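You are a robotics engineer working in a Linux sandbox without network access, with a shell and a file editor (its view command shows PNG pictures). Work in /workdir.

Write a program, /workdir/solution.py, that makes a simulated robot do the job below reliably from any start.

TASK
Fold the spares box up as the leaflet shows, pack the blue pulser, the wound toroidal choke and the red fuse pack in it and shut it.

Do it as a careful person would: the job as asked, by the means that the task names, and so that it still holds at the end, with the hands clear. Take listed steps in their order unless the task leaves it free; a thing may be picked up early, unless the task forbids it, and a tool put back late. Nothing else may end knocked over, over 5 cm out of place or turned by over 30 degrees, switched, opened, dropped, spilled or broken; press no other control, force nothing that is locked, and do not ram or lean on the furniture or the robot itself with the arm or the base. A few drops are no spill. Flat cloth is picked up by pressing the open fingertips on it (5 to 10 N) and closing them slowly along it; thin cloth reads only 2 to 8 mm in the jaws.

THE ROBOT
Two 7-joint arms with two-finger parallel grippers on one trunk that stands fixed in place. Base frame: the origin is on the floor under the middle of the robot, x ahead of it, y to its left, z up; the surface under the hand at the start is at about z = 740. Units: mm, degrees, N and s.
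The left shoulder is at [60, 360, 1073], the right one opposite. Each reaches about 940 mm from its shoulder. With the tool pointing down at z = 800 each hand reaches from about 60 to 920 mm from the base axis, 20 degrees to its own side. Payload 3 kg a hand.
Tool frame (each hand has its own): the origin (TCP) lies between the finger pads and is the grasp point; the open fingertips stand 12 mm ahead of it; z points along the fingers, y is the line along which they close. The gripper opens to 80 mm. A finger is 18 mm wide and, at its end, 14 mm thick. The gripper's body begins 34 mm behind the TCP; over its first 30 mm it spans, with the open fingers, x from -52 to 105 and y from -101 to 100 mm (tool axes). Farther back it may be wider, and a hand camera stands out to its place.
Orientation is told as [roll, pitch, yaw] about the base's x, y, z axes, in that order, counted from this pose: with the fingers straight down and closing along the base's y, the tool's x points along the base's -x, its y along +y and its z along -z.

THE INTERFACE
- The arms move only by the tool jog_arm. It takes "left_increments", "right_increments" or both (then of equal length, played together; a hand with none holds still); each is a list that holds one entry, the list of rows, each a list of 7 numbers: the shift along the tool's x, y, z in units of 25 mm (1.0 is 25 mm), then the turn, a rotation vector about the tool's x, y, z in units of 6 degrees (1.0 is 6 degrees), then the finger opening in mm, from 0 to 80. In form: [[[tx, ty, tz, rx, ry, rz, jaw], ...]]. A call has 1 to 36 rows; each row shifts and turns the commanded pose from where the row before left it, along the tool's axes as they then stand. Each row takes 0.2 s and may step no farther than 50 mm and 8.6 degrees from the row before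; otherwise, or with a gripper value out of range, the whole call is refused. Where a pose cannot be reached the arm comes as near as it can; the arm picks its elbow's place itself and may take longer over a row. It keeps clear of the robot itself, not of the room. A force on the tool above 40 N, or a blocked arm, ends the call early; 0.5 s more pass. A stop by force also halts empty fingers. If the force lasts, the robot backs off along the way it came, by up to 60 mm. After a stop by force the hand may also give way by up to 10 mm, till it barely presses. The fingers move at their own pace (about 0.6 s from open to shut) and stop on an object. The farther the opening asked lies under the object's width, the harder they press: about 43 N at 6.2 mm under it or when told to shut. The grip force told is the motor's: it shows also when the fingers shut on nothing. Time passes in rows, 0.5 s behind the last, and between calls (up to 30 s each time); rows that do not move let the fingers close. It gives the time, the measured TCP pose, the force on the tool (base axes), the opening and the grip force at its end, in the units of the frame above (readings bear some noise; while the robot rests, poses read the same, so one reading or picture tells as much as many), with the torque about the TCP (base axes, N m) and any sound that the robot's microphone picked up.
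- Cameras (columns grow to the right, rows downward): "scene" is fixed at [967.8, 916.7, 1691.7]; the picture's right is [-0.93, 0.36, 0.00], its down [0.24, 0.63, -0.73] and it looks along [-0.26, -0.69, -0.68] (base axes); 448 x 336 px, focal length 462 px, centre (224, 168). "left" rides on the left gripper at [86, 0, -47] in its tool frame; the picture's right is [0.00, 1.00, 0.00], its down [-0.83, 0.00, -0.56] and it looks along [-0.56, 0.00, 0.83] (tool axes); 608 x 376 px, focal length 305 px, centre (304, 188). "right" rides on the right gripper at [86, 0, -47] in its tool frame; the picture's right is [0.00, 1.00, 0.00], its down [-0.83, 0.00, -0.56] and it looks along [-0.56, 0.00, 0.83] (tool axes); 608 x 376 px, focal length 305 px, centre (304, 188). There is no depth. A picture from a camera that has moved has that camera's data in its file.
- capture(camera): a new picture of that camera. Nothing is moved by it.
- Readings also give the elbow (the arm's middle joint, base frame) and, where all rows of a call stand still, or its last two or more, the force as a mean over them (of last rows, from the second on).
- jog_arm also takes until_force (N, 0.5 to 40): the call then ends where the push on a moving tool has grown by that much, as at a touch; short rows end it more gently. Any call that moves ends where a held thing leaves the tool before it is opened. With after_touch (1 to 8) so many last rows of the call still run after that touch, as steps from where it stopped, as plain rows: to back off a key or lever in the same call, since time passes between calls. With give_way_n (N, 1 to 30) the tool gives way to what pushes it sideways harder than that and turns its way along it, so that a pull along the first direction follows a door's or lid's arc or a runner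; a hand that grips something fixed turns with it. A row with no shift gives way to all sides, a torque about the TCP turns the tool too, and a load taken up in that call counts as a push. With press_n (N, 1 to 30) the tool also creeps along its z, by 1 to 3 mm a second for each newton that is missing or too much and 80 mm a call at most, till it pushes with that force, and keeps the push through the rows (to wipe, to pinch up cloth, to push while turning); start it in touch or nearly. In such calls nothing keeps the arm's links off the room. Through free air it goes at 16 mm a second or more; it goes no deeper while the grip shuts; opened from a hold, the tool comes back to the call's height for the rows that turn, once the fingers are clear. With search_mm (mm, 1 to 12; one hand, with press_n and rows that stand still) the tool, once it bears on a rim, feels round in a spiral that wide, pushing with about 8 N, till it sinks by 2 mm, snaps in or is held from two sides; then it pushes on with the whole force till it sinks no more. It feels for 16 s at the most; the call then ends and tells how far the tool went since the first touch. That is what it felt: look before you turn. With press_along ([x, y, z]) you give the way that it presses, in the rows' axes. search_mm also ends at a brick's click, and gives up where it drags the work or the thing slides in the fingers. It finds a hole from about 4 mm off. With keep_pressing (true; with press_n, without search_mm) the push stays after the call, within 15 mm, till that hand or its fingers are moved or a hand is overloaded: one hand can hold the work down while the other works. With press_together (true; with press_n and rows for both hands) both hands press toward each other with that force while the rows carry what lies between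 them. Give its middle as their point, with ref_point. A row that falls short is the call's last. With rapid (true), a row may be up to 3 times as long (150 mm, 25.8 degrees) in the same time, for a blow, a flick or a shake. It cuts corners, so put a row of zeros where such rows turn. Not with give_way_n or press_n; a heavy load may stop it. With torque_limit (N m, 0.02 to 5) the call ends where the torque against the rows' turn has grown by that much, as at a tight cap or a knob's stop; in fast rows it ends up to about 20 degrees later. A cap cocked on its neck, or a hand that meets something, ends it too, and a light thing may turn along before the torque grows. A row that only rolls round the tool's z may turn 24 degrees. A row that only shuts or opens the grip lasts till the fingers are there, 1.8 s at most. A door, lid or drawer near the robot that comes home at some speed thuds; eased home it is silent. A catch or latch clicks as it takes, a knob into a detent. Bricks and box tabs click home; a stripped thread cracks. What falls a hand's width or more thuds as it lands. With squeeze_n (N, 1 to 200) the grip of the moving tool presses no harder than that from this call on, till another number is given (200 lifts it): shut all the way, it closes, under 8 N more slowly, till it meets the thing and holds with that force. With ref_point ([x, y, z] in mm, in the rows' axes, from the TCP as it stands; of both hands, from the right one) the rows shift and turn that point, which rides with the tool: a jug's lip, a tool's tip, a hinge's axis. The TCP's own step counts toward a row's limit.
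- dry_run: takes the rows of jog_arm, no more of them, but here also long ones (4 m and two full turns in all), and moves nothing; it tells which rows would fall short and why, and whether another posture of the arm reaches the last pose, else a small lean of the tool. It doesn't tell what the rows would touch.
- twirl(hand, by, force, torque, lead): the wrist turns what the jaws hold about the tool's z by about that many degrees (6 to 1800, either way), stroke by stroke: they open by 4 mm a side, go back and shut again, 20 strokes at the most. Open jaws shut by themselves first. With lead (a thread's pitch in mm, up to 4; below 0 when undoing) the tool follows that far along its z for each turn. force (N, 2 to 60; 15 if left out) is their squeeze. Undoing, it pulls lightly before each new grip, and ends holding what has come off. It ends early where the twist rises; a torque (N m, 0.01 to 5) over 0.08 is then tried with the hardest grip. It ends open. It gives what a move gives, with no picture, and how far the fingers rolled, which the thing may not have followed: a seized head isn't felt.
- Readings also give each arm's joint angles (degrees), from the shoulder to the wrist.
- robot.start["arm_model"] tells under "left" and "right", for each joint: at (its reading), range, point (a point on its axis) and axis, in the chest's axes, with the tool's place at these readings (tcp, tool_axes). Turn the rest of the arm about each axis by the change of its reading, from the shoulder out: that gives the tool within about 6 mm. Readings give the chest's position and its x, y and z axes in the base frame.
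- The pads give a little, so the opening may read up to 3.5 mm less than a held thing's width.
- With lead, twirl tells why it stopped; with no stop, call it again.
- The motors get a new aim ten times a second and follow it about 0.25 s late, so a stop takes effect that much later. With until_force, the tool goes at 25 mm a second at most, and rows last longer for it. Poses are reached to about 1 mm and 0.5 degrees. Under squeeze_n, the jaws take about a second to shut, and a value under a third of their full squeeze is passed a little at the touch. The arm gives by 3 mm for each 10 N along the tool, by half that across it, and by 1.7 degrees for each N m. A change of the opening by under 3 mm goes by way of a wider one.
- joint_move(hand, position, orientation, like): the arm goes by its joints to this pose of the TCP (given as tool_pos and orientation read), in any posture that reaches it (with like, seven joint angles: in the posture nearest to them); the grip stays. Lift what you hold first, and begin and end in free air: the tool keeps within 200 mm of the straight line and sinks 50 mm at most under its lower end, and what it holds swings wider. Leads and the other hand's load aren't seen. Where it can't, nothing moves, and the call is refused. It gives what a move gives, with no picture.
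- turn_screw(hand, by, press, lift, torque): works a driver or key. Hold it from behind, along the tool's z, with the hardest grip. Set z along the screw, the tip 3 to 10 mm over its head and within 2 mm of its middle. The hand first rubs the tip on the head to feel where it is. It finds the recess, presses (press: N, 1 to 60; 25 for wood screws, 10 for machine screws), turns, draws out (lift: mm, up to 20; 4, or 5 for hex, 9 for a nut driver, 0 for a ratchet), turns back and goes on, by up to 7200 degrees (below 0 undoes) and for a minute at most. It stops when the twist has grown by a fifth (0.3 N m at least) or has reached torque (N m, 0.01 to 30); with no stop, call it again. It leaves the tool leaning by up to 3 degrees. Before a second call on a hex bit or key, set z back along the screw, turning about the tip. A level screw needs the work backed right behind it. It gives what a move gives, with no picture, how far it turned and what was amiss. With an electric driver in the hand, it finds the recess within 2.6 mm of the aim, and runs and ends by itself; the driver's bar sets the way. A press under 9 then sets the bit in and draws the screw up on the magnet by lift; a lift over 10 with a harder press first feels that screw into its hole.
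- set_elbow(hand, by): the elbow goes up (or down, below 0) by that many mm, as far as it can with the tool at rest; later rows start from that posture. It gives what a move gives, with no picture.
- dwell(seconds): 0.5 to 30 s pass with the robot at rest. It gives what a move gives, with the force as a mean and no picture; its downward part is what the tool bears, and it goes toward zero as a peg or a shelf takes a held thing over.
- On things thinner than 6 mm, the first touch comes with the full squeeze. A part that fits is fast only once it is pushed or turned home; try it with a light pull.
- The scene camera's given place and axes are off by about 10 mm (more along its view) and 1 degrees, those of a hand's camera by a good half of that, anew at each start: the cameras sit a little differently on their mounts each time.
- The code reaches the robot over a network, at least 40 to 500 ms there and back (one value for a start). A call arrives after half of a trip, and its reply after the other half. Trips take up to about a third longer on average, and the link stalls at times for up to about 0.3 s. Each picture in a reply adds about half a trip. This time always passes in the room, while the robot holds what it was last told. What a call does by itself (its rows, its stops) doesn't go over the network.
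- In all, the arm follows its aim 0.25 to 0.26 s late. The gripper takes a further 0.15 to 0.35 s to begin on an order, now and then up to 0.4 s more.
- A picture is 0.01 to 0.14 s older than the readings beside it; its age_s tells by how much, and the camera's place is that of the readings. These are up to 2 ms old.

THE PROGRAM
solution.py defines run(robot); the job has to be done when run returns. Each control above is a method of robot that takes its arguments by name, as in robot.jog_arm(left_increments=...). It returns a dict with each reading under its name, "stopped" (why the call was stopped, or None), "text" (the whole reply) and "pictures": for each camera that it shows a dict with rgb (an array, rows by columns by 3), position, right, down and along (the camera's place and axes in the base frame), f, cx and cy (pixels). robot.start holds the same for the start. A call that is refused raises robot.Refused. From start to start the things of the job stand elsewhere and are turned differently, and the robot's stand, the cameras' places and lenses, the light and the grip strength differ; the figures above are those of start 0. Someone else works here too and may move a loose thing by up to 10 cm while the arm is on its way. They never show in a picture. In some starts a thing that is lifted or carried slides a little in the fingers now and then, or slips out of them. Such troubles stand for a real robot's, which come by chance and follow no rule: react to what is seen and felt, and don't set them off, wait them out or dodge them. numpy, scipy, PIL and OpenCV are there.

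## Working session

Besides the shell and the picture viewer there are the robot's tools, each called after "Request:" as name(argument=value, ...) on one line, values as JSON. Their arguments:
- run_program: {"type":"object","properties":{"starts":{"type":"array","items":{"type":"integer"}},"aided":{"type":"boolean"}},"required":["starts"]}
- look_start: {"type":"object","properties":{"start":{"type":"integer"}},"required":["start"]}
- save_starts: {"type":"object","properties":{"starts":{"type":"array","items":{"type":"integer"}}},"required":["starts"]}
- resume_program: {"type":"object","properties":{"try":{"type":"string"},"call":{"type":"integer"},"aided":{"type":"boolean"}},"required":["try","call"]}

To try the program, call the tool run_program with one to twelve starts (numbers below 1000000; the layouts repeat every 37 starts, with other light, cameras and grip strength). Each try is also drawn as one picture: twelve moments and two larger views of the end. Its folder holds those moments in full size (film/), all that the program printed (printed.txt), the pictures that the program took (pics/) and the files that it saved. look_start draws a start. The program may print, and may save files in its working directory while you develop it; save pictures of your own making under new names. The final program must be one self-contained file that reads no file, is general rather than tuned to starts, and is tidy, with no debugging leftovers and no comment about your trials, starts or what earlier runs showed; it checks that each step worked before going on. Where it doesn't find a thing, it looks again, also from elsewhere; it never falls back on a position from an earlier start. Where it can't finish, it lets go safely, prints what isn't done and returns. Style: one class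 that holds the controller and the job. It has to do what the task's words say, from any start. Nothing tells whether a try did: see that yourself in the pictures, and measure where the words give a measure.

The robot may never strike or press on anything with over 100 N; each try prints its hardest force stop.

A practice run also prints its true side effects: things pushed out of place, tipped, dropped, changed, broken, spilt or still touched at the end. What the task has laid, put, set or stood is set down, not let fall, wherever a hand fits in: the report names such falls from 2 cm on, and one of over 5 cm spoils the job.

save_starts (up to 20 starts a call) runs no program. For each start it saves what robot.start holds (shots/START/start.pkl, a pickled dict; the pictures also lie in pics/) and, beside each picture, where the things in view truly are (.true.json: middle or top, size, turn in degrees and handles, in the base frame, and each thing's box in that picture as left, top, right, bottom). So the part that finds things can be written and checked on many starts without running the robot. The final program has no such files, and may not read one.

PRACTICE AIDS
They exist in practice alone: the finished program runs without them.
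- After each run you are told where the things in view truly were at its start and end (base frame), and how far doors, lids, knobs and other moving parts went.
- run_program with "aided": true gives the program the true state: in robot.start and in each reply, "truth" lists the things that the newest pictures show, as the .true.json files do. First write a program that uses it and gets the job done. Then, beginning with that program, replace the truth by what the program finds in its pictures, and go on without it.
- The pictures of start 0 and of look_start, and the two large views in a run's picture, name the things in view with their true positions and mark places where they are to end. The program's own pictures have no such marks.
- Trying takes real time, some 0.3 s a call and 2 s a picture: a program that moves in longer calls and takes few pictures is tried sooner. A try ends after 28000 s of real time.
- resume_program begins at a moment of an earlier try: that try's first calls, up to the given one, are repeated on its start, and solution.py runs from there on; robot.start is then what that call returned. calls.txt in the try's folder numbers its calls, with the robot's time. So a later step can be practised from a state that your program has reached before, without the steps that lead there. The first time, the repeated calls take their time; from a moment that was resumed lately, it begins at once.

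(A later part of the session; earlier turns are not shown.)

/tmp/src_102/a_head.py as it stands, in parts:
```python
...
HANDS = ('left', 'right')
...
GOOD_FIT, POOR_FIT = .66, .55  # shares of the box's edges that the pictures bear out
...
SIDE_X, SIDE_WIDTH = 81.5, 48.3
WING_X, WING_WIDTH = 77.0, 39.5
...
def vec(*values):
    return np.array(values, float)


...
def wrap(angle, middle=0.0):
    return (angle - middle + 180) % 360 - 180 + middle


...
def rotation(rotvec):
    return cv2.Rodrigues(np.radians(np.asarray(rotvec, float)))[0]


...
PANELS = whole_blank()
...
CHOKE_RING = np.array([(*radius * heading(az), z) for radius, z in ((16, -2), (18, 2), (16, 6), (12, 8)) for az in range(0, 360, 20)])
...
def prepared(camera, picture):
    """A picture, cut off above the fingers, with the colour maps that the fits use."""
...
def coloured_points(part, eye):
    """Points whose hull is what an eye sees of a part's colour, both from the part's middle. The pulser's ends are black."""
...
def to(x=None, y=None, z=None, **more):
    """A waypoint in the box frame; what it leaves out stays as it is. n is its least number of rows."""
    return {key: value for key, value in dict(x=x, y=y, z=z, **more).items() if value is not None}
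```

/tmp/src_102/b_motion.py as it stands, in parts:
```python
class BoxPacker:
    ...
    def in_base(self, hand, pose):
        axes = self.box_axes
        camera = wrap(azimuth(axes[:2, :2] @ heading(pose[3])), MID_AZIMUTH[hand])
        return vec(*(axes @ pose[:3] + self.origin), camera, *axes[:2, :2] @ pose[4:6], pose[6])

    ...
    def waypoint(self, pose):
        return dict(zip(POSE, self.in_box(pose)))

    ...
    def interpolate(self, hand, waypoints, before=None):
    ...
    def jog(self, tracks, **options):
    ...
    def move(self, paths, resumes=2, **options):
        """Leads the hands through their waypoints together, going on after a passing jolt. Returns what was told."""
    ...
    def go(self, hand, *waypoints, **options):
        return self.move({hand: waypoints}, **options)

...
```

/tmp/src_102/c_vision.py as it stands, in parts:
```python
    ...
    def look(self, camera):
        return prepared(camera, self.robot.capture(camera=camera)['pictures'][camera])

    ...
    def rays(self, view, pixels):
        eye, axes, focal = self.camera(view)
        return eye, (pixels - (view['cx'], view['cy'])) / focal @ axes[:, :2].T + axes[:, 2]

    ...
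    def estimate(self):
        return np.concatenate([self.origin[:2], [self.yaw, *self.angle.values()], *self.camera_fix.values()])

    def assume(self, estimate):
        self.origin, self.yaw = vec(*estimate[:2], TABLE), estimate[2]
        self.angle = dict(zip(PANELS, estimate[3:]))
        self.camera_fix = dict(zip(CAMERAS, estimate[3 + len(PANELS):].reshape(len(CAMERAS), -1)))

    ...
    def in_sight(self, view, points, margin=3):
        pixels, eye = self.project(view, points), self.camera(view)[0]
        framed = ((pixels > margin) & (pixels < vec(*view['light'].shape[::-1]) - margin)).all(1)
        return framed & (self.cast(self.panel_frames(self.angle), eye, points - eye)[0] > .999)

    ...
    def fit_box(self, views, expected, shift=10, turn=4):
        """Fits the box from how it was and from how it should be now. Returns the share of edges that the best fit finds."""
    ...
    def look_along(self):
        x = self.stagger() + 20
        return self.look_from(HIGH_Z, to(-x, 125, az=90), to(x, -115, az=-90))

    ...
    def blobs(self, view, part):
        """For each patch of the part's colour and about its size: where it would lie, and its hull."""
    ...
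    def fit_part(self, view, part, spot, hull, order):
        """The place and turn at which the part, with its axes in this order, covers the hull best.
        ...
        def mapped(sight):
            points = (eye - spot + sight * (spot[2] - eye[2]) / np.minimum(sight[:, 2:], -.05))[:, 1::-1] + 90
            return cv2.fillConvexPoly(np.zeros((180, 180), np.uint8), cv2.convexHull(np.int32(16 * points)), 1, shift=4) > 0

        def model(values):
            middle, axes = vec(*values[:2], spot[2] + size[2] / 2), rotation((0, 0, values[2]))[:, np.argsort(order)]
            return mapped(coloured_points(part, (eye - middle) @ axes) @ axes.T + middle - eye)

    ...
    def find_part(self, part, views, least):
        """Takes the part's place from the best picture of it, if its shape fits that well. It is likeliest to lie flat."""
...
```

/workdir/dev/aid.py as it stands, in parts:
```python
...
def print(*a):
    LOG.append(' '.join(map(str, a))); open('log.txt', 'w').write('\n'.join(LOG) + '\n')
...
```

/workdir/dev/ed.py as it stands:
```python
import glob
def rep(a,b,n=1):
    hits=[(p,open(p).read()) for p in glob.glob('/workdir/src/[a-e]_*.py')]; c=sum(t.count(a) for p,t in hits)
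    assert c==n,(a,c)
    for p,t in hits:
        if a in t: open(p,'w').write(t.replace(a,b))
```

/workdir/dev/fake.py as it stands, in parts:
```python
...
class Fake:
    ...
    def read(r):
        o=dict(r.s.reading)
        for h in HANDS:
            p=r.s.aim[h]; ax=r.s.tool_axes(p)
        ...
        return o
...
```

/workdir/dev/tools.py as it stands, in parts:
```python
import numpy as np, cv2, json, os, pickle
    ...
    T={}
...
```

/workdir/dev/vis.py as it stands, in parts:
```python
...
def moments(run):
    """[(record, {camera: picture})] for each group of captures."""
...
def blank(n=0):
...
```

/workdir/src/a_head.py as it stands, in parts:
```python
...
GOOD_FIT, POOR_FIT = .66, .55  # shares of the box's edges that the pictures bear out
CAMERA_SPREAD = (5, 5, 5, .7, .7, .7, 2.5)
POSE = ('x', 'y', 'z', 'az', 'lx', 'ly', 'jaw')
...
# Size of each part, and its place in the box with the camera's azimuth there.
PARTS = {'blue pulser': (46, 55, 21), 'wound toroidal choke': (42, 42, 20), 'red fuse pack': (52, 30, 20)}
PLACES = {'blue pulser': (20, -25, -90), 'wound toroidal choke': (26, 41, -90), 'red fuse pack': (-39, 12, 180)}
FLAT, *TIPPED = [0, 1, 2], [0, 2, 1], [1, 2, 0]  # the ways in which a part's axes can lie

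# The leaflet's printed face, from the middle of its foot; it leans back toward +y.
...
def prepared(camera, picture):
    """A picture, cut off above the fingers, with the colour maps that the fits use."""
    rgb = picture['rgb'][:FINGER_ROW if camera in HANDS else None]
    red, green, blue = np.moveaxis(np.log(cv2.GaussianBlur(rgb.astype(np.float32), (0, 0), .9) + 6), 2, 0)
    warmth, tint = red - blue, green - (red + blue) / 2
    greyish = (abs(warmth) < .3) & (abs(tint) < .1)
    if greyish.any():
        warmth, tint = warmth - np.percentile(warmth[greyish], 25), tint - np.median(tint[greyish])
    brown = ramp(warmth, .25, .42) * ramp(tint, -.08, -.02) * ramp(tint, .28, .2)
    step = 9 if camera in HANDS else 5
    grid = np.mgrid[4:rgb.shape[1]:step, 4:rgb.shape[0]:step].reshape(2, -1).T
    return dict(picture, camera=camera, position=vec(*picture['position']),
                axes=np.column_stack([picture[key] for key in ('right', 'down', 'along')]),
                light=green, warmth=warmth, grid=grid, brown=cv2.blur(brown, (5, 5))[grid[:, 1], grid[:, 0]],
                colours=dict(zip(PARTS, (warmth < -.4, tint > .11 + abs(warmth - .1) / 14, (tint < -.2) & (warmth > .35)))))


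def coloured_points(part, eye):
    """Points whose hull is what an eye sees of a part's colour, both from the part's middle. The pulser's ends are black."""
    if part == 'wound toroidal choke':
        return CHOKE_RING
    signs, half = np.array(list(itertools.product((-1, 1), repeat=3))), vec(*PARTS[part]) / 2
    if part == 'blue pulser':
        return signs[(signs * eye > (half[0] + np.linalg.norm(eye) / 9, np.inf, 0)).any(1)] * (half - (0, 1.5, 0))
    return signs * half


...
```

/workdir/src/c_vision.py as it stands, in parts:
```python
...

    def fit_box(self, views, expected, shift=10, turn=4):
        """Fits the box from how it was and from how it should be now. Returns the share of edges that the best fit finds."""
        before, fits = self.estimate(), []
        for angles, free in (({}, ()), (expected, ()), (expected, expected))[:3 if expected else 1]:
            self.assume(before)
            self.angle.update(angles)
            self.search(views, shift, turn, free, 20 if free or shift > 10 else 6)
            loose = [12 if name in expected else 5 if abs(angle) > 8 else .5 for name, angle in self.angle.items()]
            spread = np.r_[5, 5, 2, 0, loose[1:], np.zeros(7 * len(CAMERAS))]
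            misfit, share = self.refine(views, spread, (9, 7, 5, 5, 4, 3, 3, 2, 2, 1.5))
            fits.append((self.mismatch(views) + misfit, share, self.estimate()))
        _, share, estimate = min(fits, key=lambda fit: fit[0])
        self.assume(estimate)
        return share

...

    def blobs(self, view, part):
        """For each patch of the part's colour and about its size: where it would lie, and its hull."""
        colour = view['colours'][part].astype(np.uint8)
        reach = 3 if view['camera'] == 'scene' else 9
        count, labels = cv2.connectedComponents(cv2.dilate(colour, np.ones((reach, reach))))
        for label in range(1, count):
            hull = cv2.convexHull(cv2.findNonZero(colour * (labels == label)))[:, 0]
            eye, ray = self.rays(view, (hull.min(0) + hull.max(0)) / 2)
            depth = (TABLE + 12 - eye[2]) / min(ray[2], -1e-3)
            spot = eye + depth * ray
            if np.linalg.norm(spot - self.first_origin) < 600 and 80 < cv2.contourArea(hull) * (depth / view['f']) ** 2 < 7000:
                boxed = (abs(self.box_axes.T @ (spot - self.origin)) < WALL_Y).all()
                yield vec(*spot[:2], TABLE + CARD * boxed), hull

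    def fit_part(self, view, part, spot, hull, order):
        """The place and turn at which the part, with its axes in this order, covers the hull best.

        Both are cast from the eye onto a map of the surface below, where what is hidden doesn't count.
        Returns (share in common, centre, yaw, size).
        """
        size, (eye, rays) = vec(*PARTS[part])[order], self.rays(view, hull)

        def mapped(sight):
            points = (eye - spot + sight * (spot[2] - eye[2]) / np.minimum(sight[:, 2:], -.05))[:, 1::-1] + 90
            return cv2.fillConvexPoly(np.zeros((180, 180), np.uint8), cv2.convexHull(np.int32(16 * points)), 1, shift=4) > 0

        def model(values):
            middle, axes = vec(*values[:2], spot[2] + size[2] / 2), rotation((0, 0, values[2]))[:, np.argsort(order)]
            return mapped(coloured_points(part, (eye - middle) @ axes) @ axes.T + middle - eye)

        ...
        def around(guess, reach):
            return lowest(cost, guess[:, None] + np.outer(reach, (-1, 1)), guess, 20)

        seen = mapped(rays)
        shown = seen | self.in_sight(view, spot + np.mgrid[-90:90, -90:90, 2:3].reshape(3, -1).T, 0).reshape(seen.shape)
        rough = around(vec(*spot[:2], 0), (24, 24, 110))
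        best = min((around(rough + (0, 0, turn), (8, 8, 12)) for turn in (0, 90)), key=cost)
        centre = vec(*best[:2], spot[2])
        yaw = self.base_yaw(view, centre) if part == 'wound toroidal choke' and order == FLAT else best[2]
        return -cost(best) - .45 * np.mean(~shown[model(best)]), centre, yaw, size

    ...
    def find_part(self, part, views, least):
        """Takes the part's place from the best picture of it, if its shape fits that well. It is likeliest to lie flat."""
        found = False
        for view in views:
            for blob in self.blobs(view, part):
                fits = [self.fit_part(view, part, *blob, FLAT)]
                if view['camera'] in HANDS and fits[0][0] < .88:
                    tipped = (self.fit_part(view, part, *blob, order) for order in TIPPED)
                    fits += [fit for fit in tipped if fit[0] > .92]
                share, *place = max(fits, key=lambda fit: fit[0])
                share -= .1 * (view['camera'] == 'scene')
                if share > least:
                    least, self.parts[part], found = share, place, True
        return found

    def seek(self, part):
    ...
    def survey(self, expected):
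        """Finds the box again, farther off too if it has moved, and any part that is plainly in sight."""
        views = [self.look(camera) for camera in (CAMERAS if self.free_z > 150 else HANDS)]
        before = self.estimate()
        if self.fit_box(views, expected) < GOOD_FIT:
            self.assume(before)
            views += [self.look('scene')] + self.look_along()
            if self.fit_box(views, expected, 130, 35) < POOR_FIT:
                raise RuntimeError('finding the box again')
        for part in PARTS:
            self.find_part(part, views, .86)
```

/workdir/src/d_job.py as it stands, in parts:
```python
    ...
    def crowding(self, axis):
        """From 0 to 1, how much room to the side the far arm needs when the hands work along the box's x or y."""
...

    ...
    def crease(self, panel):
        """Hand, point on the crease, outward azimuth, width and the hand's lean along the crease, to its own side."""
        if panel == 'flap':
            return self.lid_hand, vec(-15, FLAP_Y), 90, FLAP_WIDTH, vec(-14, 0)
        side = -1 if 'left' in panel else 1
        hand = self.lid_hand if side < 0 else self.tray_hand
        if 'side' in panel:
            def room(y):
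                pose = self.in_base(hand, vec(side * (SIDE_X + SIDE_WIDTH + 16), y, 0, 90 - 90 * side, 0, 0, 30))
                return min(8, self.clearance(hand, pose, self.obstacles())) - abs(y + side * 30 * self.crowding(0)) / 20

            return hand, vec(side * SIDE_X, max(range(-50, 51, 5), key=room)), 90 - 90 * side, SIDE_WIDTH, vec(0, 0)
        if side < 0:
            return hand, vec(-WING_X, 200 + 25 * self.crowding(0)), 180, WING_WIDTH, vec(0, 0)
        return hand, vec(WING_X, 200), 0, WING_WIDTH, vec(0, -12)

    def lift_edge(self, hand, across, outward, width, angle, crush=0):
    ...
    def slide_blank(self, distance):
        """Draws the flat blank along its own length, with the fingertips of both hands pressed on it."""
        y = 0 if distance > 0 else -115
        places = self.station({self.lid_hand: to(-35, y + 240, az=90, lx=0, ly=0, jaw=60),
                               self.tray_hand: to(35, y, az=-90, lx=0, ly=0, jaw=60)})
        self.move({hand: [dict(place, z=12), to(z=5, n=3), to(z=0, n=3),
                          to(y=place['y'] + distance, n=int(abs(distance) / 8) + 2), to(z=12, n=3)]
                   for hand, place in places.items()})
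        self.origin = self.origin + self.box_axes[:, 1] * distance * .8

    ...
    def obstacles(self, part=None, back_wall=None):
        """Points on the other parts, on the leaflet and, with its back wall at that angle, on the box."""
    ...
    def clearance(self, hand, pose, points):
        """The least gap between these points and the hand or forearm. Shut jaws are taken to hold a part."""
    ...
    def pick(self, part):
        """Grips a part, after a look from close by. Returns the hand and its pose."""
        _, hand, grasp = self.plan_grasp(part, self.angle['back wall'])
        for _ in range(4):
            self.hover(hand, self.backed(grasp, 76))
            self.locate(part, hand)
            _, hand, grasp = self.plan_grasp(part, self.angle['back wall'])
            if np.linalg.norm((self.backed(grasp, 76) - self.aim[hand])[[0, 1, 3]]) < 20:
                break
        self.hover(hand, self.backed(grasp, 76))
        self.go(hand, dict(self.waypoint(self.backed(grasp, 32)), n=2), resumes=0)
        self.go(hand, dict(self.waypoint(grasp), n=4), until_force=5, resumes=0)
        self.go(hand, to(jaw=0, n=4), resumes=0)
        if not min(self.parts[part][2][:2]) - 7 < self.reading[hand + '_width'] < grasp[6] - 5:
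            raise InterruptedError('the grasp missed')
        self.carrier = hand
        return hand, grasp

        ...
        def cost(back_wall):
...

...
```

```bash
cd /workdir && python3 - <<'P'
exec(open('/workdir/dev/ed.py').read())
rep("""FLAT, *TIPPED = [0, 1, 2], [0, 2, 1], [1, 2, 0]  # the ways in which a part's axes can lie
""","""FLAT = (0, 0, 0)
TIPPED = {part: [(104, 0, 0), (-104, 0, 0), (180, 0, 0)] if part == CHOKE else [(90, 0, 0), (0, 90, 0)] for part in PARTS}
""")
rep("""PARTS = {'blue pulser': (46, 55, 21), 'wound toroidal choke': (42, 42, 20), 'red fuse pack': (52, 30, 20)}
PLACES = {'blue pulser': (20, -25, -90), 'wound toroidal choke': (26, 41, -90), 'red fuse pack': (-39, 12, 180)}""",
"""PULSER, CHOKE, FUSES = 'blue pulser', 'wound toroidal choke', 'red fuse pack'
PARTS = {PULSER: (46, 55, 21), CHOKE: (42, 42, 20), FUSES: (52, 30, 20)}
PLACES = {PULSER: (20, -25, -90), CHOKE: (26, 41, -90), FUSES: (-39, 12, 180)}""")
rep('''def coloured_points(part, eye):
    """Points whose hull is what an eye sees of a part's colour, both from the part's middle. The pulser's ends are black."""
    if part == 'wound toroidal choke':
        return CHOKE_RING
    signs, half = np.array(list(itertools.product((-1, 1), repeat=3))), vec(*PARTS[part]) / 2
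    if part == 'blue pulser':
''','''def coloured_points(part, tilt, eye):
    """Points whose hull is what an eye sees of a part's colour, both from the part's middle.

    The pulser's ends are black. So is the choke's base, which counts when it may hide the ring.
    """
    signs, half = np.array(list(itertools.product((-1, 1), repeat=3))), vec(*PARTS[part]) / 2
    if part == CHOKE:
        return CHOKE_RING if tilt == FLAT else np.r_[CHOKE_RING, signs * (21, 21, 2.5) - (0, 0, 7.5)]
    if part == PULSER:
''')
rep('''    def blobs(self, view, part):
        """For each patch of the part's colour and about its size: where it would lie, and its hull."""
        colour = view['colours'][part].astype(np.uint8)
''','''    def blobs(self, view, part, tilt):
        """For each patch of the part's colour and about its size: where it would lie, and its hull."""
        colour = view['colours'][part].astype(np.uint8)
        if part == CHOKE and tilt != FLAT:
            colour |= view['light'] < np.median(view['light']) - DARK
''')
rep('''    def fit_part(self, view, part, spot, hull, order):
        """The place and turn at which the part, with its axes in this order, covers the hull best.
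''','''    def fit_part(self, view, part, tilt, spot, hull):
        """The place and turn at which the part, tilted by this rotation, covers the hull best.
''')
rep("""        size, (eye, rays) = vec(*PARTS[part])[order], self.rays(view, hull)""","""        size, (eye, rays) = abs(rotation(tilt).round()) @ PARTS[part], self.rays(view, hull)""")
rep("""rotation((0, 0, values[2]))[:, np.argsort(order)]
            return mapped(coloured_points(part, (eye""","""rotation((0, 0, values[2])) @ rotation(tilt)
            return mapped(coloured_points(part, tilt, (eye""")
rep("""if part == 'wound toroidal choke' and order == FLAT else best[2]
        return -cost(best) - .45 * np.mean(~shown[model(best)]), centre, yaw, size""","""if part == CHOKE and tilt == FLAT else best[2]
        return -cost(best) - .45 * np.mean(~shown[model(best)]) - .1 * (view['camera'] == 'scene'), centre, yaw, size""")
rep('''        found = False
        for view in views:
            for blob in self.blobs(view, part):
                fits = [self.fit_part(view, part, *blob, FLAT)]
                if view['camera'] in HANDS and fits[0][0] < .88:
                    tipped = (self.fit_part(view, part, *blob, order) for order in TIPPED)
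                    fits += [fit for fit in tipped if fit[0] > .92]
                share, *place = max(fits, key=lambda fit: fit[0])
                share -= .1 * (view['camera'] == 'scene')
                if share > least:
                    least, self.parts[part], found = share, place, True
        return found
''','''        def fits(tilts, share):
            tried = (self.fit_part(view, part, tilt, *blob) for view in views for tilt in tilts for blob in self.blobs(view, part, tilt))
            return [fit for fit in tried if fit[0] > share]

        found = fits([FLAT], least)
        if max([least] + [fit[0] for fit in found]) < PLAIN:
            found += fits(TIPPED[part], .92 - .06 * (part == CHOKE))
        if found:
            self.parts[part] = max(found, key=lambda fit: fit[0])[1:]
        return bool(found)
''')
rep("self.find_part(part, views, .86)","self.find_part(part, views, PLAIN)")
rep("""CAMERA_SPREAD =""","""PLAIN = .86  # share of a part's shape that a plain sight of it bears out
DARK = .9
CAMERA_SPREAD =""")
P
cat dev/vis.py; cat dev/pp.py | head -60
```

```text
"""Offline vision bench."""
import sys,glob,time; sys.path.insert(0,'/workdir/dev')
from tools import *
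exec(''.join(open(f).read() for f in sorted(glob.glob('/workdir/src/[a-d]_*.py'))))
np.set_printoptions(precision=1,suppress=True,linewidth=200)
SHORT = {'floor':'_','left side': 'LS', 'right side': 'RS', 'left front ear': 'LF', 'right front ear': 'RF', 'left back ear': 'LB', 'right back ear': 'RB', 'front wall': 'FW', 'wall top': 'WT', 'inner wall': 'IW', 'back wall': 'BW', 'lid': 'LID', 'left wing': 'LW', 'right wing': 'RW', 'flap': 'FL'}
def moments(run):
    """[(record, {camera: picture})] for each group of captures."""
    d=glob.glob(f'/workdir/runs/{run}')[0]; R=[pickle.loads(r) for r in pickle.load(open(d+'/records.pkl','rb'))]
    fs=sorted(glob.glob(d+'/pics/*.png')); st={f.split('_')[-1][:-4]:load(f) for f in fs if '/000_' in f}; fs=[f for f in fs if '/000_' not in f]
    G=[]; last=-9
    for (n,c),f in zip(R[-1]['pics'],fs):
        if n!=last+1: G.append([n,{}])
        G[-1][0]=n; G[-1][1][c]=load(f); last=n
    return [(R[0],st)]+[(next(r for r in R if r['n']>=n),p) for n,p in G]
def blank(n=0):
    class Rb: start=pickle.load(open(f'/workdir/shots/{n}/start.pkl','rb'))
    return BoxPacker(Rb)
def set_true(s,r):
    b=r['T']['spares box']; s.origin=vec(*b['centre'][:2],740); s.yaw=b['yaw']; s.mirror=r['state']['mirror']; s.angle=dict.fromkeys(PANELS,0.); s.angle.update(r['true'])
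def draw(s,v,extra=()):
    im=v['rgb'].copy(); F=s.panel_frames(s.angle); eye=s.camera(v)[0]
    P=np.concatenate([along_outline(o,3)[0] for o in s.outlines(s.angle).values()]); P=P[s.cast(F,eye,P-eye)[0]>.99]
    for o in extra: P=np.r_[P,along_outline(o,4)[0]]
    for x,y in s.project(v,P).round().astype(int):
        if 0<=x<im.shape[1] and 0<=y<im.shape[0]: im[y,x]=(0,255,0)
    return im
def sheet(ims,cols=3,sc=1):
    W=np.zeros((376*((len(ims)+cols-1)//cols),608*cols,3),'u1')
    for i,m in enumerate(ims): W[376*(i//cols):376*(i//cols)+m.shape[0],608*(i%cols):608*(i%cols)+m.shape[1]]=m
    Image.fromarray(cv2.resize(W,None,fx=sc,fy=sc,interpolation=cv2.INTER_AREA)).save('/workdir/pics/a.png')
"""fingers and card against the parts, per stage"""
import sys; sys.path.insert(0,'/workdir/dev')
from paper import *
np.set_printoptions(precision=0,suppress=True,linewidth=200)
for n in [n for n in STARTS if n<37 or n==44]:
    s=Paper(n); P0={k:v for k,v in s.parts.items()}; rel=[(s.box_axes.T@(c-s.origin))[:2] for c,_,_ in P0.values()]
    pts={k:np.concatenate([along_outline(rectangle(c,y,z,740+h),5)[0] for h in (2,10,z[2])]) for k,(c,y,z) in P0.items()}
    o0=s.origin; s.look_over(); s.fold_tray(); o1=s.origin; s.fold_lid(); res={}; last=None
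    for st,P,o,ang in s.track:
        key=(tuple(o),tuple(ang.values()))
        for k,q in pts.items():
            for h in HANDS:
                p=P[h]; sp=p[6]/2+14
                d=boxd(((q-p[:3])@s.tool_axes(p))*[1,1,-1],((-9,9),(-sp,sp),(0,46)))
                if d<res.get((st,k[0]),10): res[st,k[0]]=d
            if key!=last and last and key[0]!=last[0]:
                C=cardpts(s,o,ang); C=C[C[:,2]<762]
                d=min(np.linalg.norm((C+(np.array(last[0])-o)*f)[:,None,:2]-q[:len(q)//3,:2],axis=2).min() for f in np.linspace(0,.9,20))
                if d<res.get(('card',k[0]),6): res['card',k[0]]=d
        last=key
    print(n,int(s.yaw),s.lid_hand[0],*rel,'slid',round((o1-o0)@s.box_axes[:,1]),round((s.origin-o0)@s.box_axes[:,1]),' '.join(f'{a}:{b}{v:.0f}' for (a,b),v in res.items()))
```

```bash
cd /workdir && cat > /tmp/t1.py <<'P'
exec(open('/workdir/dev/vis.py').read())
for run,n0 in (('103_start146',233),('103_start136',176)):
    for r,P in moments(run):
        if r['n']<n0: continue
        s=blank(); s.__dict__.update(r['state']); t=r['T'][CHOKE]
        for c,p in P.items():
            if c=='scene': continue
            v=prepared(c,p)
            if not s.in_sight(v,vec(*t['centre'])[None],15)[0]: continue
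            o=f"{r['n']} {c} d{np.linalg.norm(v['position']-t['centre']):.0f}"
            f=[s.fit_part(v,CHOKE,FLAT,*b)[0] for b in s.blobs(v,CHOKE,FLAT)]; o+=f" flat{max(f,default=0):.2f}"
            for DARK in (.6,.8,1.,1.2):
                F=[(*s.fit_part(v,CHOKE,tl,*b),tl[0]) for tl in TIPPED[CHOKE] for b in s.blobs(v,CHOKE,tl) if np.linalg.norm((b[0]-t['centre'])[:2])<50]
                if F: f=max(F,key=lambda f:f[0]); o+=f" | {f[0]:.2f} {f[-1]} {(f[1]-t['centre'])[:2].round()} {wrap(2*(f[2]-t['yaw']))/2:.0f}"
                else: o+=' | -'
            print(o)
P
time python3 /tmp/t1.py
```

```text
238 right d231 flat0.46 | 0.82 180 [-1. -6.] -3 | 0.81 -104 [-2. -1.] 6 | 0.79 104 [-0. -3.] -1 | 0.83 104 [-2. -6.] 0
240 right d152 flat0.69 | 0.88 180 [ 0. -3.] 90 | 0.86 -104 [-1. -0.] 1 | 0.82 104 [ 0. -5.] 6 | 0.85 104 [ 0. -5.] 5
243 right d145 flat0.59 | 0.86 -104 [ 2. -2.] -13 | 0.82 -104 [2. 1.] -4 | 0.85 104 [ 1. -2.] -1 | 0.86 104 [ 1. -3.] -1
247 right d236 flat0.43 | 0.79 -104 [ 1. -3.] -11 | 0.79 -104 [ 2. -2.] -12 | 0.84 104 [ 1. -3.] -1 | 0.80 104 [-2. -3.] -7
180 right d175 flat0.22 | 0.84 -104 [-0. -2.] -90 | 0.91 -104 [ 0. -2.] -90 | 0.94 -104 [ 0. -2.] 87 | 0.93 -104 [-1. -1.] 87
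212 right d153 flat0.13 | 0.92 -104 [ 2. -5.] -88 | 0.93 -104 [ 2. -4.] -89 | 0.93 -104 [ 2. -3.] -88 | 0.92 -104 [ 1. -3.] 90
237 right d147 flat0.39 | 0.66 -104 [-9.  5.] -66 | 0.92 -104 [ 2. -5.] -88 | 0.92 -104 [ 1. -4.] -88 | 0.92 -104 [ 1. -4.] -90
241 right d253 flat0.28 | - | 0.88 -104 [ 1. -4.] -88 | 0.91 -104 [ 1. -4.] -87 | 0.91 -104 [ 1. -3.] 90
257 right d610 flat0.23 | 0.88 -104 [-2. -3.] 87 | 0.92 -104 [-1. -2.] 90 | 0.88 -104 [-1. -1.] -87 | 0.85 -104 [-2. -0.] -84
267 right d610 flat0.21 | 0.89 -104 [-2. -3.] 85 | 0.91 -104 [-1. -2.] 89 | 0.88 -104 [-2. -1.] -83 | 0.84 -104 [-2. -1.] -81
real	0m15.333s
user	0m15.397s
sys	0m0.096s
```

```bash
cd /workdir && cat > /tmp/t2.py <<'P'
import sys; A=sys.argv[1:]
exec(open('/workdir/dev/vis.py').read())
DARK=1.1
for run in A:
    M=moments('103_start'+run); t0=time.time(); k=0
    for r,P in M[1:3]+M[-14:-1]:
        s=blank(); s.__dict__.update(r['state']); t=r['T'][CHOKE]
        if r['n']<8: s.__dict__.update(M[3][0]['state']); s.angle=dict.fromkeys(PANELS,0.); s.origin=s.first_origin
        for c,p in P.items():
            if c=='scene': continue
            v=prepared(c,p); k+=1
            f=max([s.fit_part(v,CHOKE,FLAT,*b)[0] for b in s.blobs(v,CHOKE,FLAT)],default=0)
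            if f>.86: continue
            F=[(*s.fit_part(v,CHOKE,tl,*b),tl[0]) for tl in TIPPED[CHOKE] for b in s.blobs(v,CHOKE,tl)]
            if F:
                g=max(F,key=lambda f:f[0])
                if g[0]>.76: print(run,r['n'],c,len(P),f"flat{f:.2f} tip{g[0]:.2f}",g[-1],(g[1]-t['centre'])[:2].round(),'d',round(np.linalg.norm(v['position']-g[1])))
    print(run,k,round((time.time()-t0)/k,2))
P
export OMP_NUM_THREADS=1; python3 /tmp/t2.py 112 115 118 > /tmp/o1 & python3 /tmp/t2.py 122 126 140 > /tmp/o2; wait; cat /tmp/o1 /tmp/o2
```

```text
112 8 left 2 flat0.79 tip0.84 180 [14. 12.] d 540
112 213 right 1 flat0.00 tip0.78 104 [-78. 219.] d 155
112 249 right 1 flat0.00 tip0.80 104 [ 181. -227.] d 157
112 24 0.81
115 8 left 2 flat0.00 tip0.78 -104 [-234.  377.] d 244
115 240 right 3 flat0.00 tip0.77 104 [-289.  -24.] d 320
115 287 right 1 flat0.00 tip0.81 104 [ -83. -195.] d 161
115 22 0.65
118 188 right 3 flat0.00 tip0.79 180 [-122.  324.] d 394
118 249 right 1 flat0.00 tip0.84 -104 [ -99. -290.] d 162
118 24 1.11
122 8 right 2 flat0.86 tip0.76 180 [7. 6.] d 289
122 239 left 2 flat0.74 tip0.82 -104 [ 45. 120.] d 383
122 294 right 1 flat0.78 tip0.77 180 [-18.  -2.] d 192
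122 21 0.77
126 175 right 3 flat0.00 tip0.76 180 [-65. 161.] d 295
126 184 right 1 flat0.00 tip0.80 -104 [194. -39.] d 152
126 187 right 1 flat0.00 tip0.77 -104 [220. -40.] d 153
126 22 0.77
140 258 left 3 flat0.00 tip0.77 180 [-194.  -63.] d 692
140 281 right 1 flat0.00 tip0.80 104 [-185. -107.] d 151
140 21 0.64
```

```bash
cd /workdir && python3 - <<'P'
exec(open('/workdir/dev/ed.py').read())
rep('''        colour = view['colours'][part].astype(np.uint8)
        if part == CHOKE and tilt != FLAT:
            colour |= view['light'] < np.median(view['light']) - DARK
        reach = 3 if view['camera'] == 'scene' else 9
        count, labels = cv2.connectedComponents(cv2.dilate(colour, np.ones((reach, reach))))
        for label in range(1, count):
            hull = cv2.convexHull(cv2.findNonZero(colour * (labels == label)))[:, 0]
''','''        colour = view['colours'][part]
        shapes = np.uint8(colour | view['black'] if part == CHOKE and tilt != FLAT else colour)
        reach = 3 if view['camera'] == 'scene' else 9
        _, labels = cv2.connectedComponents(cv2.dilate(shapes, np.ones((reach, reach))))
        for label in np.unique(labels[colour]):
            hull = cv2.convexHull(cv2.findNonZero(shapes * (labels == label)))[:, 0]
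''')
rep("DARK = .9\n","")
rep("""                colours=dict(zip(PARTS""","""                black=(green < np.median(green) - 1.1) & (abs(warmth) < .35),
                colours=dict(zip(PARTS""")
rep(".92 - .06 * (part == CHOKE)",".77 if part == CHOKE else .92")
P
sed -i 's/for DARK in (.6,.8,1.,1.2)/for DARK in (1,)/' /tmp/t1.py; sed -i 's/>.76/>.72/' /tmp/t2.py; python3 /tmp/t1.py; export OMP_NUM_THREADS=1; python3 /tmp/t2.py 112 115 118 121 > /tmp/o1 & python3 /tmp/t2.py 122 126 140 130 > /tmp/o2; wait; cat /tmp/o1 /tmp/o2
```

```text
238 right d231 flat0.46 | 0.84 104 [ 1. -5.] 3
240 right d152 flat0.69 | 0.84 104 [ 0. -4.] 4
243 right d145 flat0.59 | 0.86 104 [ 2. -3.] -1
247 right d236 flat0.43 | 0.89 104 [ 1. -3.] -1
180 right d175 flat0.22 | 0.94 -104 [ 0. -2.] 87
212 right d153 flat0.13 | 0.93 -104 [ 2. -3.] -88
237 right d147 flat0.39 | 0.93 -104 [ 1. -4.] -89
241 right d253 flat0.28 | 0.91 -104 [ 1. -3.] -88
257 right d610 flat0.23 | 0.87 -104 [-1. -1.] -89
267 right d610 flat0.21 | 0.87 -104 [-2. -1.] -83
112 8 left 2 flat0.79 tip0.84 180 [14. 12.] d 540
112 24 0.1
115 22 0.09
118 24 0.14
121 22 0.06
122 8 right 2 flat0.86 tip0.76 180 [7. 6.] d 289
122 237 left 3 flat0.77 tip0.84 104 [ 6. 15.] d 300
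122 237 right 3 flat0.52 tip0.87 180 [-4. -2.] d 599
122 239 right 2 flat0.79 tip0.74 180 [-12.  -2.] d 346
122 21 0.19
126 22 0.1
140 21 0.15
130 24 0.11
```

```bash
cd /workdir && python3 - <<'P'
exec(open('/workdir/dev/ed.py').read())
rep("""        found = fits([FLAT], least)
        if max([least] + [fit[0] for fit in found]) < PLAIN:
            found += fits(TIPPED[part], .77 if part == CHOKE else .92)
""","""        found, needed = fits([FLAT], least), .77 if part == CHOKE else .92
        if max([least] + [fit[0] for fit in found]) < needed - .04:
            found += fits(TIPPED[part], needed)
""")
rep("PLAIN = .86  # share of a part's shape that a plain sight of it bears out\n","")
rep("views, PLAIN)","views, .86)")
rep("""        side = -1 if 'left' in panel else 1
        hand = self.lid_hand if side < 0 else self.tray_hand
        if 'side' in panel:
            def room(y):
                pose = self.in_base(hand, vec(side * (SIDE_X + SIDE_WIDTH + 16), y, 0, 90 - 90 * side, 0, 0, 30))
                return min(8, self.clearance(hand, pose, self.obstacles())) - abs(y + side * 30 * self.crowding(0)) / 20

            return hand, vec(side * SIDE_X, max(range(-50, 51, 5), key=room)), 90 - 90 * side, SIDE_WIDTH, vec(0, 0)
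        if side < 0:
            return hand, vec(-WING_X, 200 + 25 * self.crowding(0)), 180, WING_WIDTH, vec(0, 0)
        return hand, vec(WING_X, 200), 0, WING_WIDTH, vec(0, -12)
""","""        hand, side, az = (self.lid_hand, -1, 180) if 'left' in panel else (self.tray_hand, 1, 0)
        if 'side' in panel:
            x, width, spots, best, sway = SIDE_X, SIDE_WIDTH, range(-50, 51, 5), -side * 30 * self.crowding(0), 0
        else:
            x, width, spots = WING_X, WING_WIDTH, range(190, 236, 5)
            best, sway = (200 + 25 * self.crowding(0), 0) if side < 0 else (200, -12)

        def room(y):
            pose = self.in_base(hand, vec(side * (x + width + 16), y, 0, az, 0, sway, 2 if sway else 30))
            return min(8, self.clearance(hand, pose, self.obstacles())) - abs(y - best) / 20

        return hand, vec(side * x, max(spots, key=room)), az, width, vec(0, sway)
""")
rep("""        self.move({hand: [dict(place, z=12), to(z=5, n=3), to(z=0, n=3),
                          to(y=place['y'] + distance, n=int(abs(distance) / 8) + 2), to(z=12, n=3)]
                   for hand, place in places.items()})
""","""        self.move({hand: [dict(place, z=12), to(z=5, n=3), to(z=1, n=3)] for hand, place in places.items()})
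        self.move({hand: [to(n=2), to(y=place['y'] + distance, n=int(abs(distance) / 8) + 2)]
                   for hand, place in places.items()}, press_n=6)
""")
rep("""        self.go(hand, dict(self.waypoint(grasp), n=4), until_force=5, resumes=0)
""","""        self.jog({hand: self.interpolate(hand, [dict(self.waypoint(grasp), n=4)])}, until_force=5)
        if self.aim[hand][2] > grasp[2] + 1:
            raise InterruptedError('the fingers came down on something')
""")
rep("""        before = self.estimate()
        if self.fit_box(views, expected) < GOOD_FIT:
            self.assume(before)
            views += [self.look('scene')] + self.look_along()
            if self.fit_box(views, expected, 130, 35) < POOR_FIT:
""","""        before, near, far = self.estimate(), (10, 4), (130, 35)
        if self.fit_box(views, expected, [near]) < GOOD_FIT:
            self.assume(before)
            views += [self.look('scene')] + self.look_along()
            if self.fit_box(views, expected, [near, far]) < POOR_FIT:
""")
rep('''    def fit_box(self, views, expected, shift=10, turn=4):
        """Fits the box from how it was and from how it should be now. Returns the share of edges that the best fit finds."""
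        before, fits = self.estimate(), []
        for angles, free in (({}, ()), (expected, ()), (expected, expected))[:3 if expected else 1]:
''','''    def fit_box(self, views, expected, reaches):
        """Fits the box, within each (shift, turn) of its last place, from how it was and from how it should be now.

        Returns the share of edges that the best fit finds.
        """
        before, fits = self.estimate(), []
        guesses = [({}, ()), (expected, ()), (expected, expected)] if expected else [({}, ())]
        for (shift, turn), (angles, free) in itertools.product(reaches, guesses):
''')
P
dev/G 103_start125 6 16 220; dev/G 103_start125 246 251 200; dev/G 103_start146 181 186 200; dev/G 103_start126 232 241 200; dev/T 103_start126 fuse; cat dev/X; dev/mk 's.bring_in_reach=lambda sl,*n,f=s.bring_in_reach:(f(sl,*n),1/0); s.fold_tray()' Logged 103_start125 7
```

```text
#7 part pulser True [0.6 -2.7 3.1] least0.6
#7 part choke True [0.2 0.5 5.] least0.6
#7 part pack True [0.2 -0.8 -0.1] least0.6
yaw 289 [489.2 -17. 740.] left 1 err[0.2 -1. 0.1] 
#8 station t31 A[-36.6 240. 129.8] F[1 0 1] w60 B[34.4 0.6 130.8] F[1 1 0] w60 | box=[-1 0]-0t0
#9 slide_blank t34 A[-34. 247.4 3.4] F[-1 0 1] w60 B[35.5 7.5 3.4] F[-1 0 0] w60 | box=[-1 7]-0t0 // stopped in row 12 (right hand): 
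#10 slide_blank t37 A[-34.1 251.8 3.5] F[0 1 2] w60 B[34. 11.7 3.3] F[0 0 1] w60 | box=[-1 12]-1t0 // stopped in row 7 (right hand): t
#11 slide_blank t39 A[-33.8 272.2 3.3] F[-1 -1 2] w60 B[35.4 33.8 3.4] F[1 0 2] w60 | box=[-1 33]-1t0 // stopped in row 10 (right hand): 
sliding the box into reach: a hand was stopped
#12 let_go t42 A[-32.5 272.5 3.5] F[0 0 0] w70 | 
#13 let_go t44 B[35. 34.3 3.4] F[0 0 0] w70 | box=[-1 34]-1t0
#14 rise t45 A[-31.5 269.9 130.2] F[1 0 -1] w70 B[36.8 31.6 129.4] F[0 0 0] w70 | 
#16 fit q0.86 err[-0.7 -1.6 0.6] 
#16 part choke True [0.8 -2.1 1.] least0.86
#246 part pack True [0.4 -0.3 -0.2] least0.6
#247 travel t626 B[138.1 -44.4 79.4] F[-1 1 1] w72 | 
#248 pick t627 B[153.3 -48.6 35.6] F[0 -1 0] w72 | 
#249 pick t630 B[165.5 -52. 3.6] F[0 1 -1] w72 | // stopped in row 4 (right hand): the force on the tool changed by as much as was asked; the commanded pose now lies on the row's line, as far along as
packing the red fuse pack: a hand was stopped
#250 let_go t631 A[-446.6 137.5 301.3] F[1 0 0] w70 | 
#251 let_go t633 B[165.4 -51.8 3.7] F[-1 -1 -1] w72 | 
#181 part pulser True [-1.1 -0.7 -0.4] least0.6
#182 travel t480 B[34.9 -190.9 68.8] F[1 0 1] w75 | 
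#183 pick t482 B[42.4 -188.9 25.3] F[0 0 0] w75 | 
#184 pick t484 B[47.2 -187.7 2.9] F[0 0 1] w75 | // stopped in row 4 (right hand): the force on the tool changed by as much as was asked; the commanded pose now lies on the row's line, as far along as
packing the blue pulser: a hand was stopped
#185 let_go t486 A[-411.6 403.4 297.3] F[1 0 -1] w70 | 
#186 let_go t487 B[47.1 -187.7 2.9] F[0 0 2] w75 | 
#232 travel t518 A[-181.3 76.4 258.7] F[-1 0 0] w72 | 
#233 travel t519 A[-243.4 87.2 257.2] F[-1 -1 -1] w72 |
#234 travel t520 A[-243.9 87.1 149.4] F[0 -1 0] w72 |
#235 travel t521 A[-244.1 88.6 77.9] F[0 0 0] w72 | 
#236 part pack True [-2.2 -0.2 -0.9] least0.6
#237 travel t523 A[-230.4 88.2 78.5] F[0 0 -1] w72 |
#238 pick t524 A[-239.2 87.4 33.4] F[-1 -1 0] w72 | 
#239 pick t525 A[-240.9 88.8 21.7] F[-1 1 0] w72 | // stopped in row 3 (right hand): the force on the tool changed by as much as was asked; the commanded pose now lies on the row's line, as far along 
packing the red fuse pack: a hand was stopped
#240 let_go t527 B[371.3 -186.3 299.] F[1 0 0] w70 | 
#241 let_go t528 A[-240.9 87.8 21.9] F[-1 1 0] w72 | 
1 look_over [ 471. -243.  750.  -19.    0.] box -235 -7
238 pick [ 423. -215.  750.  -21.    0.] box -236 34
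255 travel [ 421. -215.  832.  -21.    0.] box -236 31
256 travel [ 447. -118.  832.  -21.    0.] box -136 20
257 travel [475. -23. 831. -21.   0.] box -37 12
258 travel [474. -25. 786. -21.   0.] box -39 11
259 travel [474. -26. 763. -21.   0.] box -40 12
260 transfer [475. -24. 754. -21.   0.] box -38 12
272 shut_lid [470. -23. 753. -22.   0.] box -40 8
#!/bin/bash
# X file class run call
cd /workdir; f=$1; shift; dev/mk "exec($(python3 -c "print(repr(open('$f').read()))"), dict(globals(), s=s))" "$@"
```

Request:
resume_program(try="103_start125", call=7, aided=true)

```text
start 125: the program ran to its end; ended at 27 s after 1 calls; force stops 0; side effects: none; picture: runs/104_start125/film.png
truly, at the start (base frame, mm): spares box middle [489.0, -16.0, 741.0], turned -71.0 degrees; blue pulser middle [856.0, -173.0, 750.0], turned 107.0 degrees; spares box inside top [491.0, -16.0, 743.0], turned -71.0 degrees; wound toroidal choke middle [654.0, -154.0, 750.0], turned -127.0 degrees; red fuse pack middle [476.0, -209.0, 750.0], turned 5.0 degrees; leaflet middle [644.0, -399.0, 873.0], turned 172.0 degrees; spares box left front ear middle [356.0, 49.0, 741.0], turned to -0.0 degrees (shut 90.0, open 0.0); spares box left side middle [455.0, 84.0, 741.0], turned to 0.0 degrees (shut 90.0, open 0.0); spares box front wall middle [392.0, -50.0, 741.0], turned to -0.0 degrees (shut 90.0, open 0.0); spares box wall top middle [366.0, -59.0, 741.0], turned to -0.0 degrees (shut 90.0, open 0.0); spares box inner wall middle [340.0, -68.0, 741.0], turned to -0.0 degrees (shut 90.0, open 0.0); spares box left back ear middle [552.0, 117.0, 741.0], turned to 0.0 degrees (shut 90.0, open 0.0); spares box right front ear middle [424.0, -150.0, 741.0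], turned to -0.0 degrees (shut 90.0, open 0.0); spares box back wall middle [587.0, 17.0, 741.0], turned to -0.0 degrees (shut 90.0, open 0.0); spares box right side middle [524.0, -116.0, 741.0], turned to 0.0 degrees (shut 90.0, open 0.0); spares box right back ear middle [621.0, -83.0, 741.0], turned to 0.0 degrees (shut 90.0, open 0.0)
truly, at the end (base frame, mm): spares box middle [489.0, -16.0, 741.0], turned -71.0 degrees; blue pulser middle [856.0, -173.0, 750.0], turned 107.0 degrees; spares box inside top [491.0, -16.0, 743.0], turned -71.0 degrees; wound toroidal choke middle [654.0, -154.0, 750.0], turned -127.0 degrees; red fuse pack middle [476.0, -209.0, 750.0], turned 5.0 degrees; spares box lid middle [680.0, 49.0, 741.0], turned to 0.0 degrees (shut 90.0, open 0.0); spares box lid flap middle [768.0, 79.0, 741.0], turned to 0.0 degrees (shut 90.0, open 0.0); spares box left lid wing middle [652.0, 140.0, 741.0], turned to 0.0 degrees (shut 90.0, open 0.0); spares box right side middle [524.0, -116.0, 741.0], turned to 0.0 degrees (shut 90.0, open 0.0); spares box back wall middle [587.0, 17.0, 741.0], turned to -0.0 degrees (shut 90.0, open 0.0); spares box front wall middle [392.0, -50.0, 741.0], turned to -0.0 degrees (shut 90.0, open 0.0); spares box right back ear middle [621.0, -83.0, 741.0], turned to 0.0 degrees (shut 90.0, open 0.0); spares box right front ear middle [424.0, -150.0, 741.0], turned to -0.0 degrees (shut 90.0, open 0.0); spares box wall top middle [366.0, -59.0, 741.0], turned to -0.0 degrees (shut 90.0, open 0.0); spares box right lid wing middle [714.0, -40.0, 741.0], turned to 0.0 degrees (shut 90.0, open 0.0); spares box left side middle [455.0, 84.0, 741.0], turned to 0.0 degrees (shut 90.0, open 0.0)
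truly, parts that move: spares box left front ear turns from 90 (shut) to 0 (open) degrees: -0 at the start, -0 to -0 on the way, -0 at the end; spares box left side turns from 90 (shut) to 0 (open) degrees: 0 at the start, 0 to 0 on the way, 0 at the end; spares box front wall turns from 90 (shut) to 0 (open) degrees: -0 at the start, -0 to -0 on the way, -0 at the end; spares box wall top turns from 90 (shut) to 0 (open) degrees: -0 at the start, -0 to -0 on the way, -0 at the end; spares box inner wall turns from 90 (shut) to 0 (open) degrees: -0 at the start, -0 to -0 on the way, -0 at the end; spares box left back ear turns from 90 (shut) to 0 (open) degrees: 0 at the start, 0 to 0 on the way, 0 at the end; spares box right front ear turns from 90 (shut) to 0 (open) degrees: -0 at the start, -0 to -0 on the way, -0 at the end; spares box back wall turns from 90 (shut) to 0 (open) degrees: -0 at the start, -0 to -0 on the way, -0 at the end
```

```bash
cd /workdir && dev/G 104 0 30 220
```

```text
#8 station t27 A[-36.6 240. 129.7] F[0 0 0] w60 B[34.2 0.2 130.3] F[1 1 0] w60 | box=[-1 0]-0t0
 ~~~~~~^^
 File "solution.py", line 1311, in dump
 s.records.append(pickle.dumps(dict(n=s.robot.n, state=keep, T=s.robot.T, pics=list(s.robot.pics), true=s.true_angles(), meas={h: s.measured(h) for h in HANDS}, q={h: s.reading[h + '_joint angles'] for h in HANDS})))
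 ~~~~~~~~~~~~^^^^^^^^^^^^^^^^^^^^^^^^^^^^^^^^^^^^^^^^^^^^^^^^^^^^^^^^^^^^^^^^^^^^^^^^^^^^^^^^^^^^^^^^^^^^^^^^^^^^^^^^^^^^^^^^^^^^^^^^^^^^^^^^^^^^^^^^^^^^^^^^^^^^^^^^^^^^^^^^^^^^^^^^^^^^^^^^^^^^^^^^^
AttributeError: Can't get local object 'run.<locals>.<lambda>'
```

```bash
cd /workdir && dev/mk 's.slide_blank(50); s.rise(); s.survey({}); s.slide_blank(-60); s.rise(); s.survey({})' Logged 103_start125 7
```

```text
(no output)
```

Request:
resume_program(try="103_start125", call=7, aided=true)

```text
start 125: the program ran to its end; ended at 36 s after 5 calls; force stops 3, the hardest at 40 N; side effects: kitbox is still touched; kitbox lid is still touched; picture: runs/105_start125/film.png
truly, at the start (base frame, mm): spares box middle [489.0, -16.0, 741.0], turned -71.0 degrees; blue pulser middle [856.0, -173.0, 750.0], turned 107.0 degrees; spares box inside top [491.0, -16.0, 743.0], turned -71.0 degrees; wound toroidal choke middle [654.0, -154.0, 750.0], turned -127.0 degrees; red fuse pack middle [476.0, -209.0, 750.0], turned 5.0 degrees; leaflet middle [644.0, -399.0, 873.0], turned 172.0 degrees; spares box left front ear middle [356.0, 49.0, 741.0], turned to -0.0 degrees (shut 90.0, open 0.0); spares box left side middle [455.0, 84.0, 741.0], turned to 0.0 degrees (shut 90.0, open 0.0); spares box front wall middle [392.0, -50.0, 741.0], turned to -0.0 degrees (shut 90.0, open 0.0); spares box wall top middle [366.0, -59.0, 741.0], turned to -0.0 degrees (shut 90.0, open 0.0); spares box inner wall middle [340.0, -68.0, 741.0], turned to -0.0 degrees (shut 90.0, open 0.0); spares box left back ear middle [552.0, 117.0, 741.0], turned to 0.0 degrees (shut 90.0, open 0.0); spares box right front ear middle [424.0, -150.0, 741.0], turned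 to -0.0 degrees (shut 90.0, open 0.0); spares box back wall middle [587.0, 17.0, 741.0], turned to -0.0 degrees (shut 90.0, open 0.0); spares box right side middle [524.0, -116.0, 741.0], turned to 0.0 degrees (shut 90.0, open 0.0); spares box right back ear middle [621.0, -83.0, 741.0], turned to 0.0 degrees (shut 90.0, open 0.0)
truly, at the end (base frame, mm): spares box middle [510.0, -10.0, 741.0], turned -72.0 degrees; blue pulser middle [856.0, -173.0, 750.0], turned 107.0 degrees; spares box inside top [511.0, -9.0, 743.0], turned -72.0 degrees; wound toroidal choke middle [654.0, -154.0, 750.0], turned -127.0 degrees; red fuse pack middle [476.0, -209.0, 750.0], turned 5.0 degrees; spares box lid middle [701.0, 53.0, 741.0], turned to -0.0 degrees (shut 90.0, open 0.0); spares box lid flap middle [789.0, 82.0, 742.0], turned to 0.1 degrees (shut 90.0, open 0.0); spares box left lid wing middle [674.0, 145.0, 742.0], turned to 0.3 degrees (shut 90.0, open 0.0); spares box right side middle [543.0, -110.0, 742.0], turned to 0.1 degrees (shut 90.0, open 0.0); spares box back wall middle [608.0, 23.0, 741.0], turned to 0.0 degrees (shut 90.0, open 0.0); spares box front wall middle [412.0, -42.0, 742.0], turned to 0.2 degrees (shut 90.0, open 0.0); spares box right back ear middle [640.0, -78.0, 742.0], turned to 0.1 degrees (shut 90.0, open 0.0); spares box right front ear middle [443.0, -143.0, 742.0], turned to 0.0 degrees (shut 90.0, open 0.0); spares box right lid wing middle [734.0, -36.0, 742.0], turned to 0.1 degrees (shut 90.0, open 0.0); spares box wall top middle [386.0, -51.0, 742.0], turned to -0.0 degrees (shut 90.0, open 0.0); spares box left side middle [476.0, 91.0, 742.0], turned to 0.1 degrees (shut 90.0, open 0.0)
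truly, parts that move: spares box left front ear turns from 90 (shut) to 0 (open) degrees: -0 at the start, -0 to -0 on the way, -0 at the end; spares box left side turns from 90 (shut) to 0 (open) degrees: 0 at the start, 0 to 0.1 on the way, 0.1 at the end; spares box front wall turns from 90 (shut) to 0 (open) degrees: -0 at the start, -0 to 0.2 on the way, 0.2 at the end; spares box wall top turns from 90 (shut) to 0 (open) degrees: -0 at the start, -0 to -0 on the way, -0 at the end; spares box inner wall turns from 90 (shut) to 0 (open) degrees: -0 at the start, -0 to -0 on the way, -0 at the end; spares box left back ear turns from 90 (shut) to 0 (open) degrees: 0 at the start, 0 to 0 on the way, 0 at the end; spares box right front ear turns from 90 (shut) to 0 (open) degrees: -0 at the start, -0 to -0 on the way, 0 at the end; spares box back wall turns from 90 (shut) to 0 (open) degrees: -0 at the start, -0 to -0 on the way, 0 at the end
```

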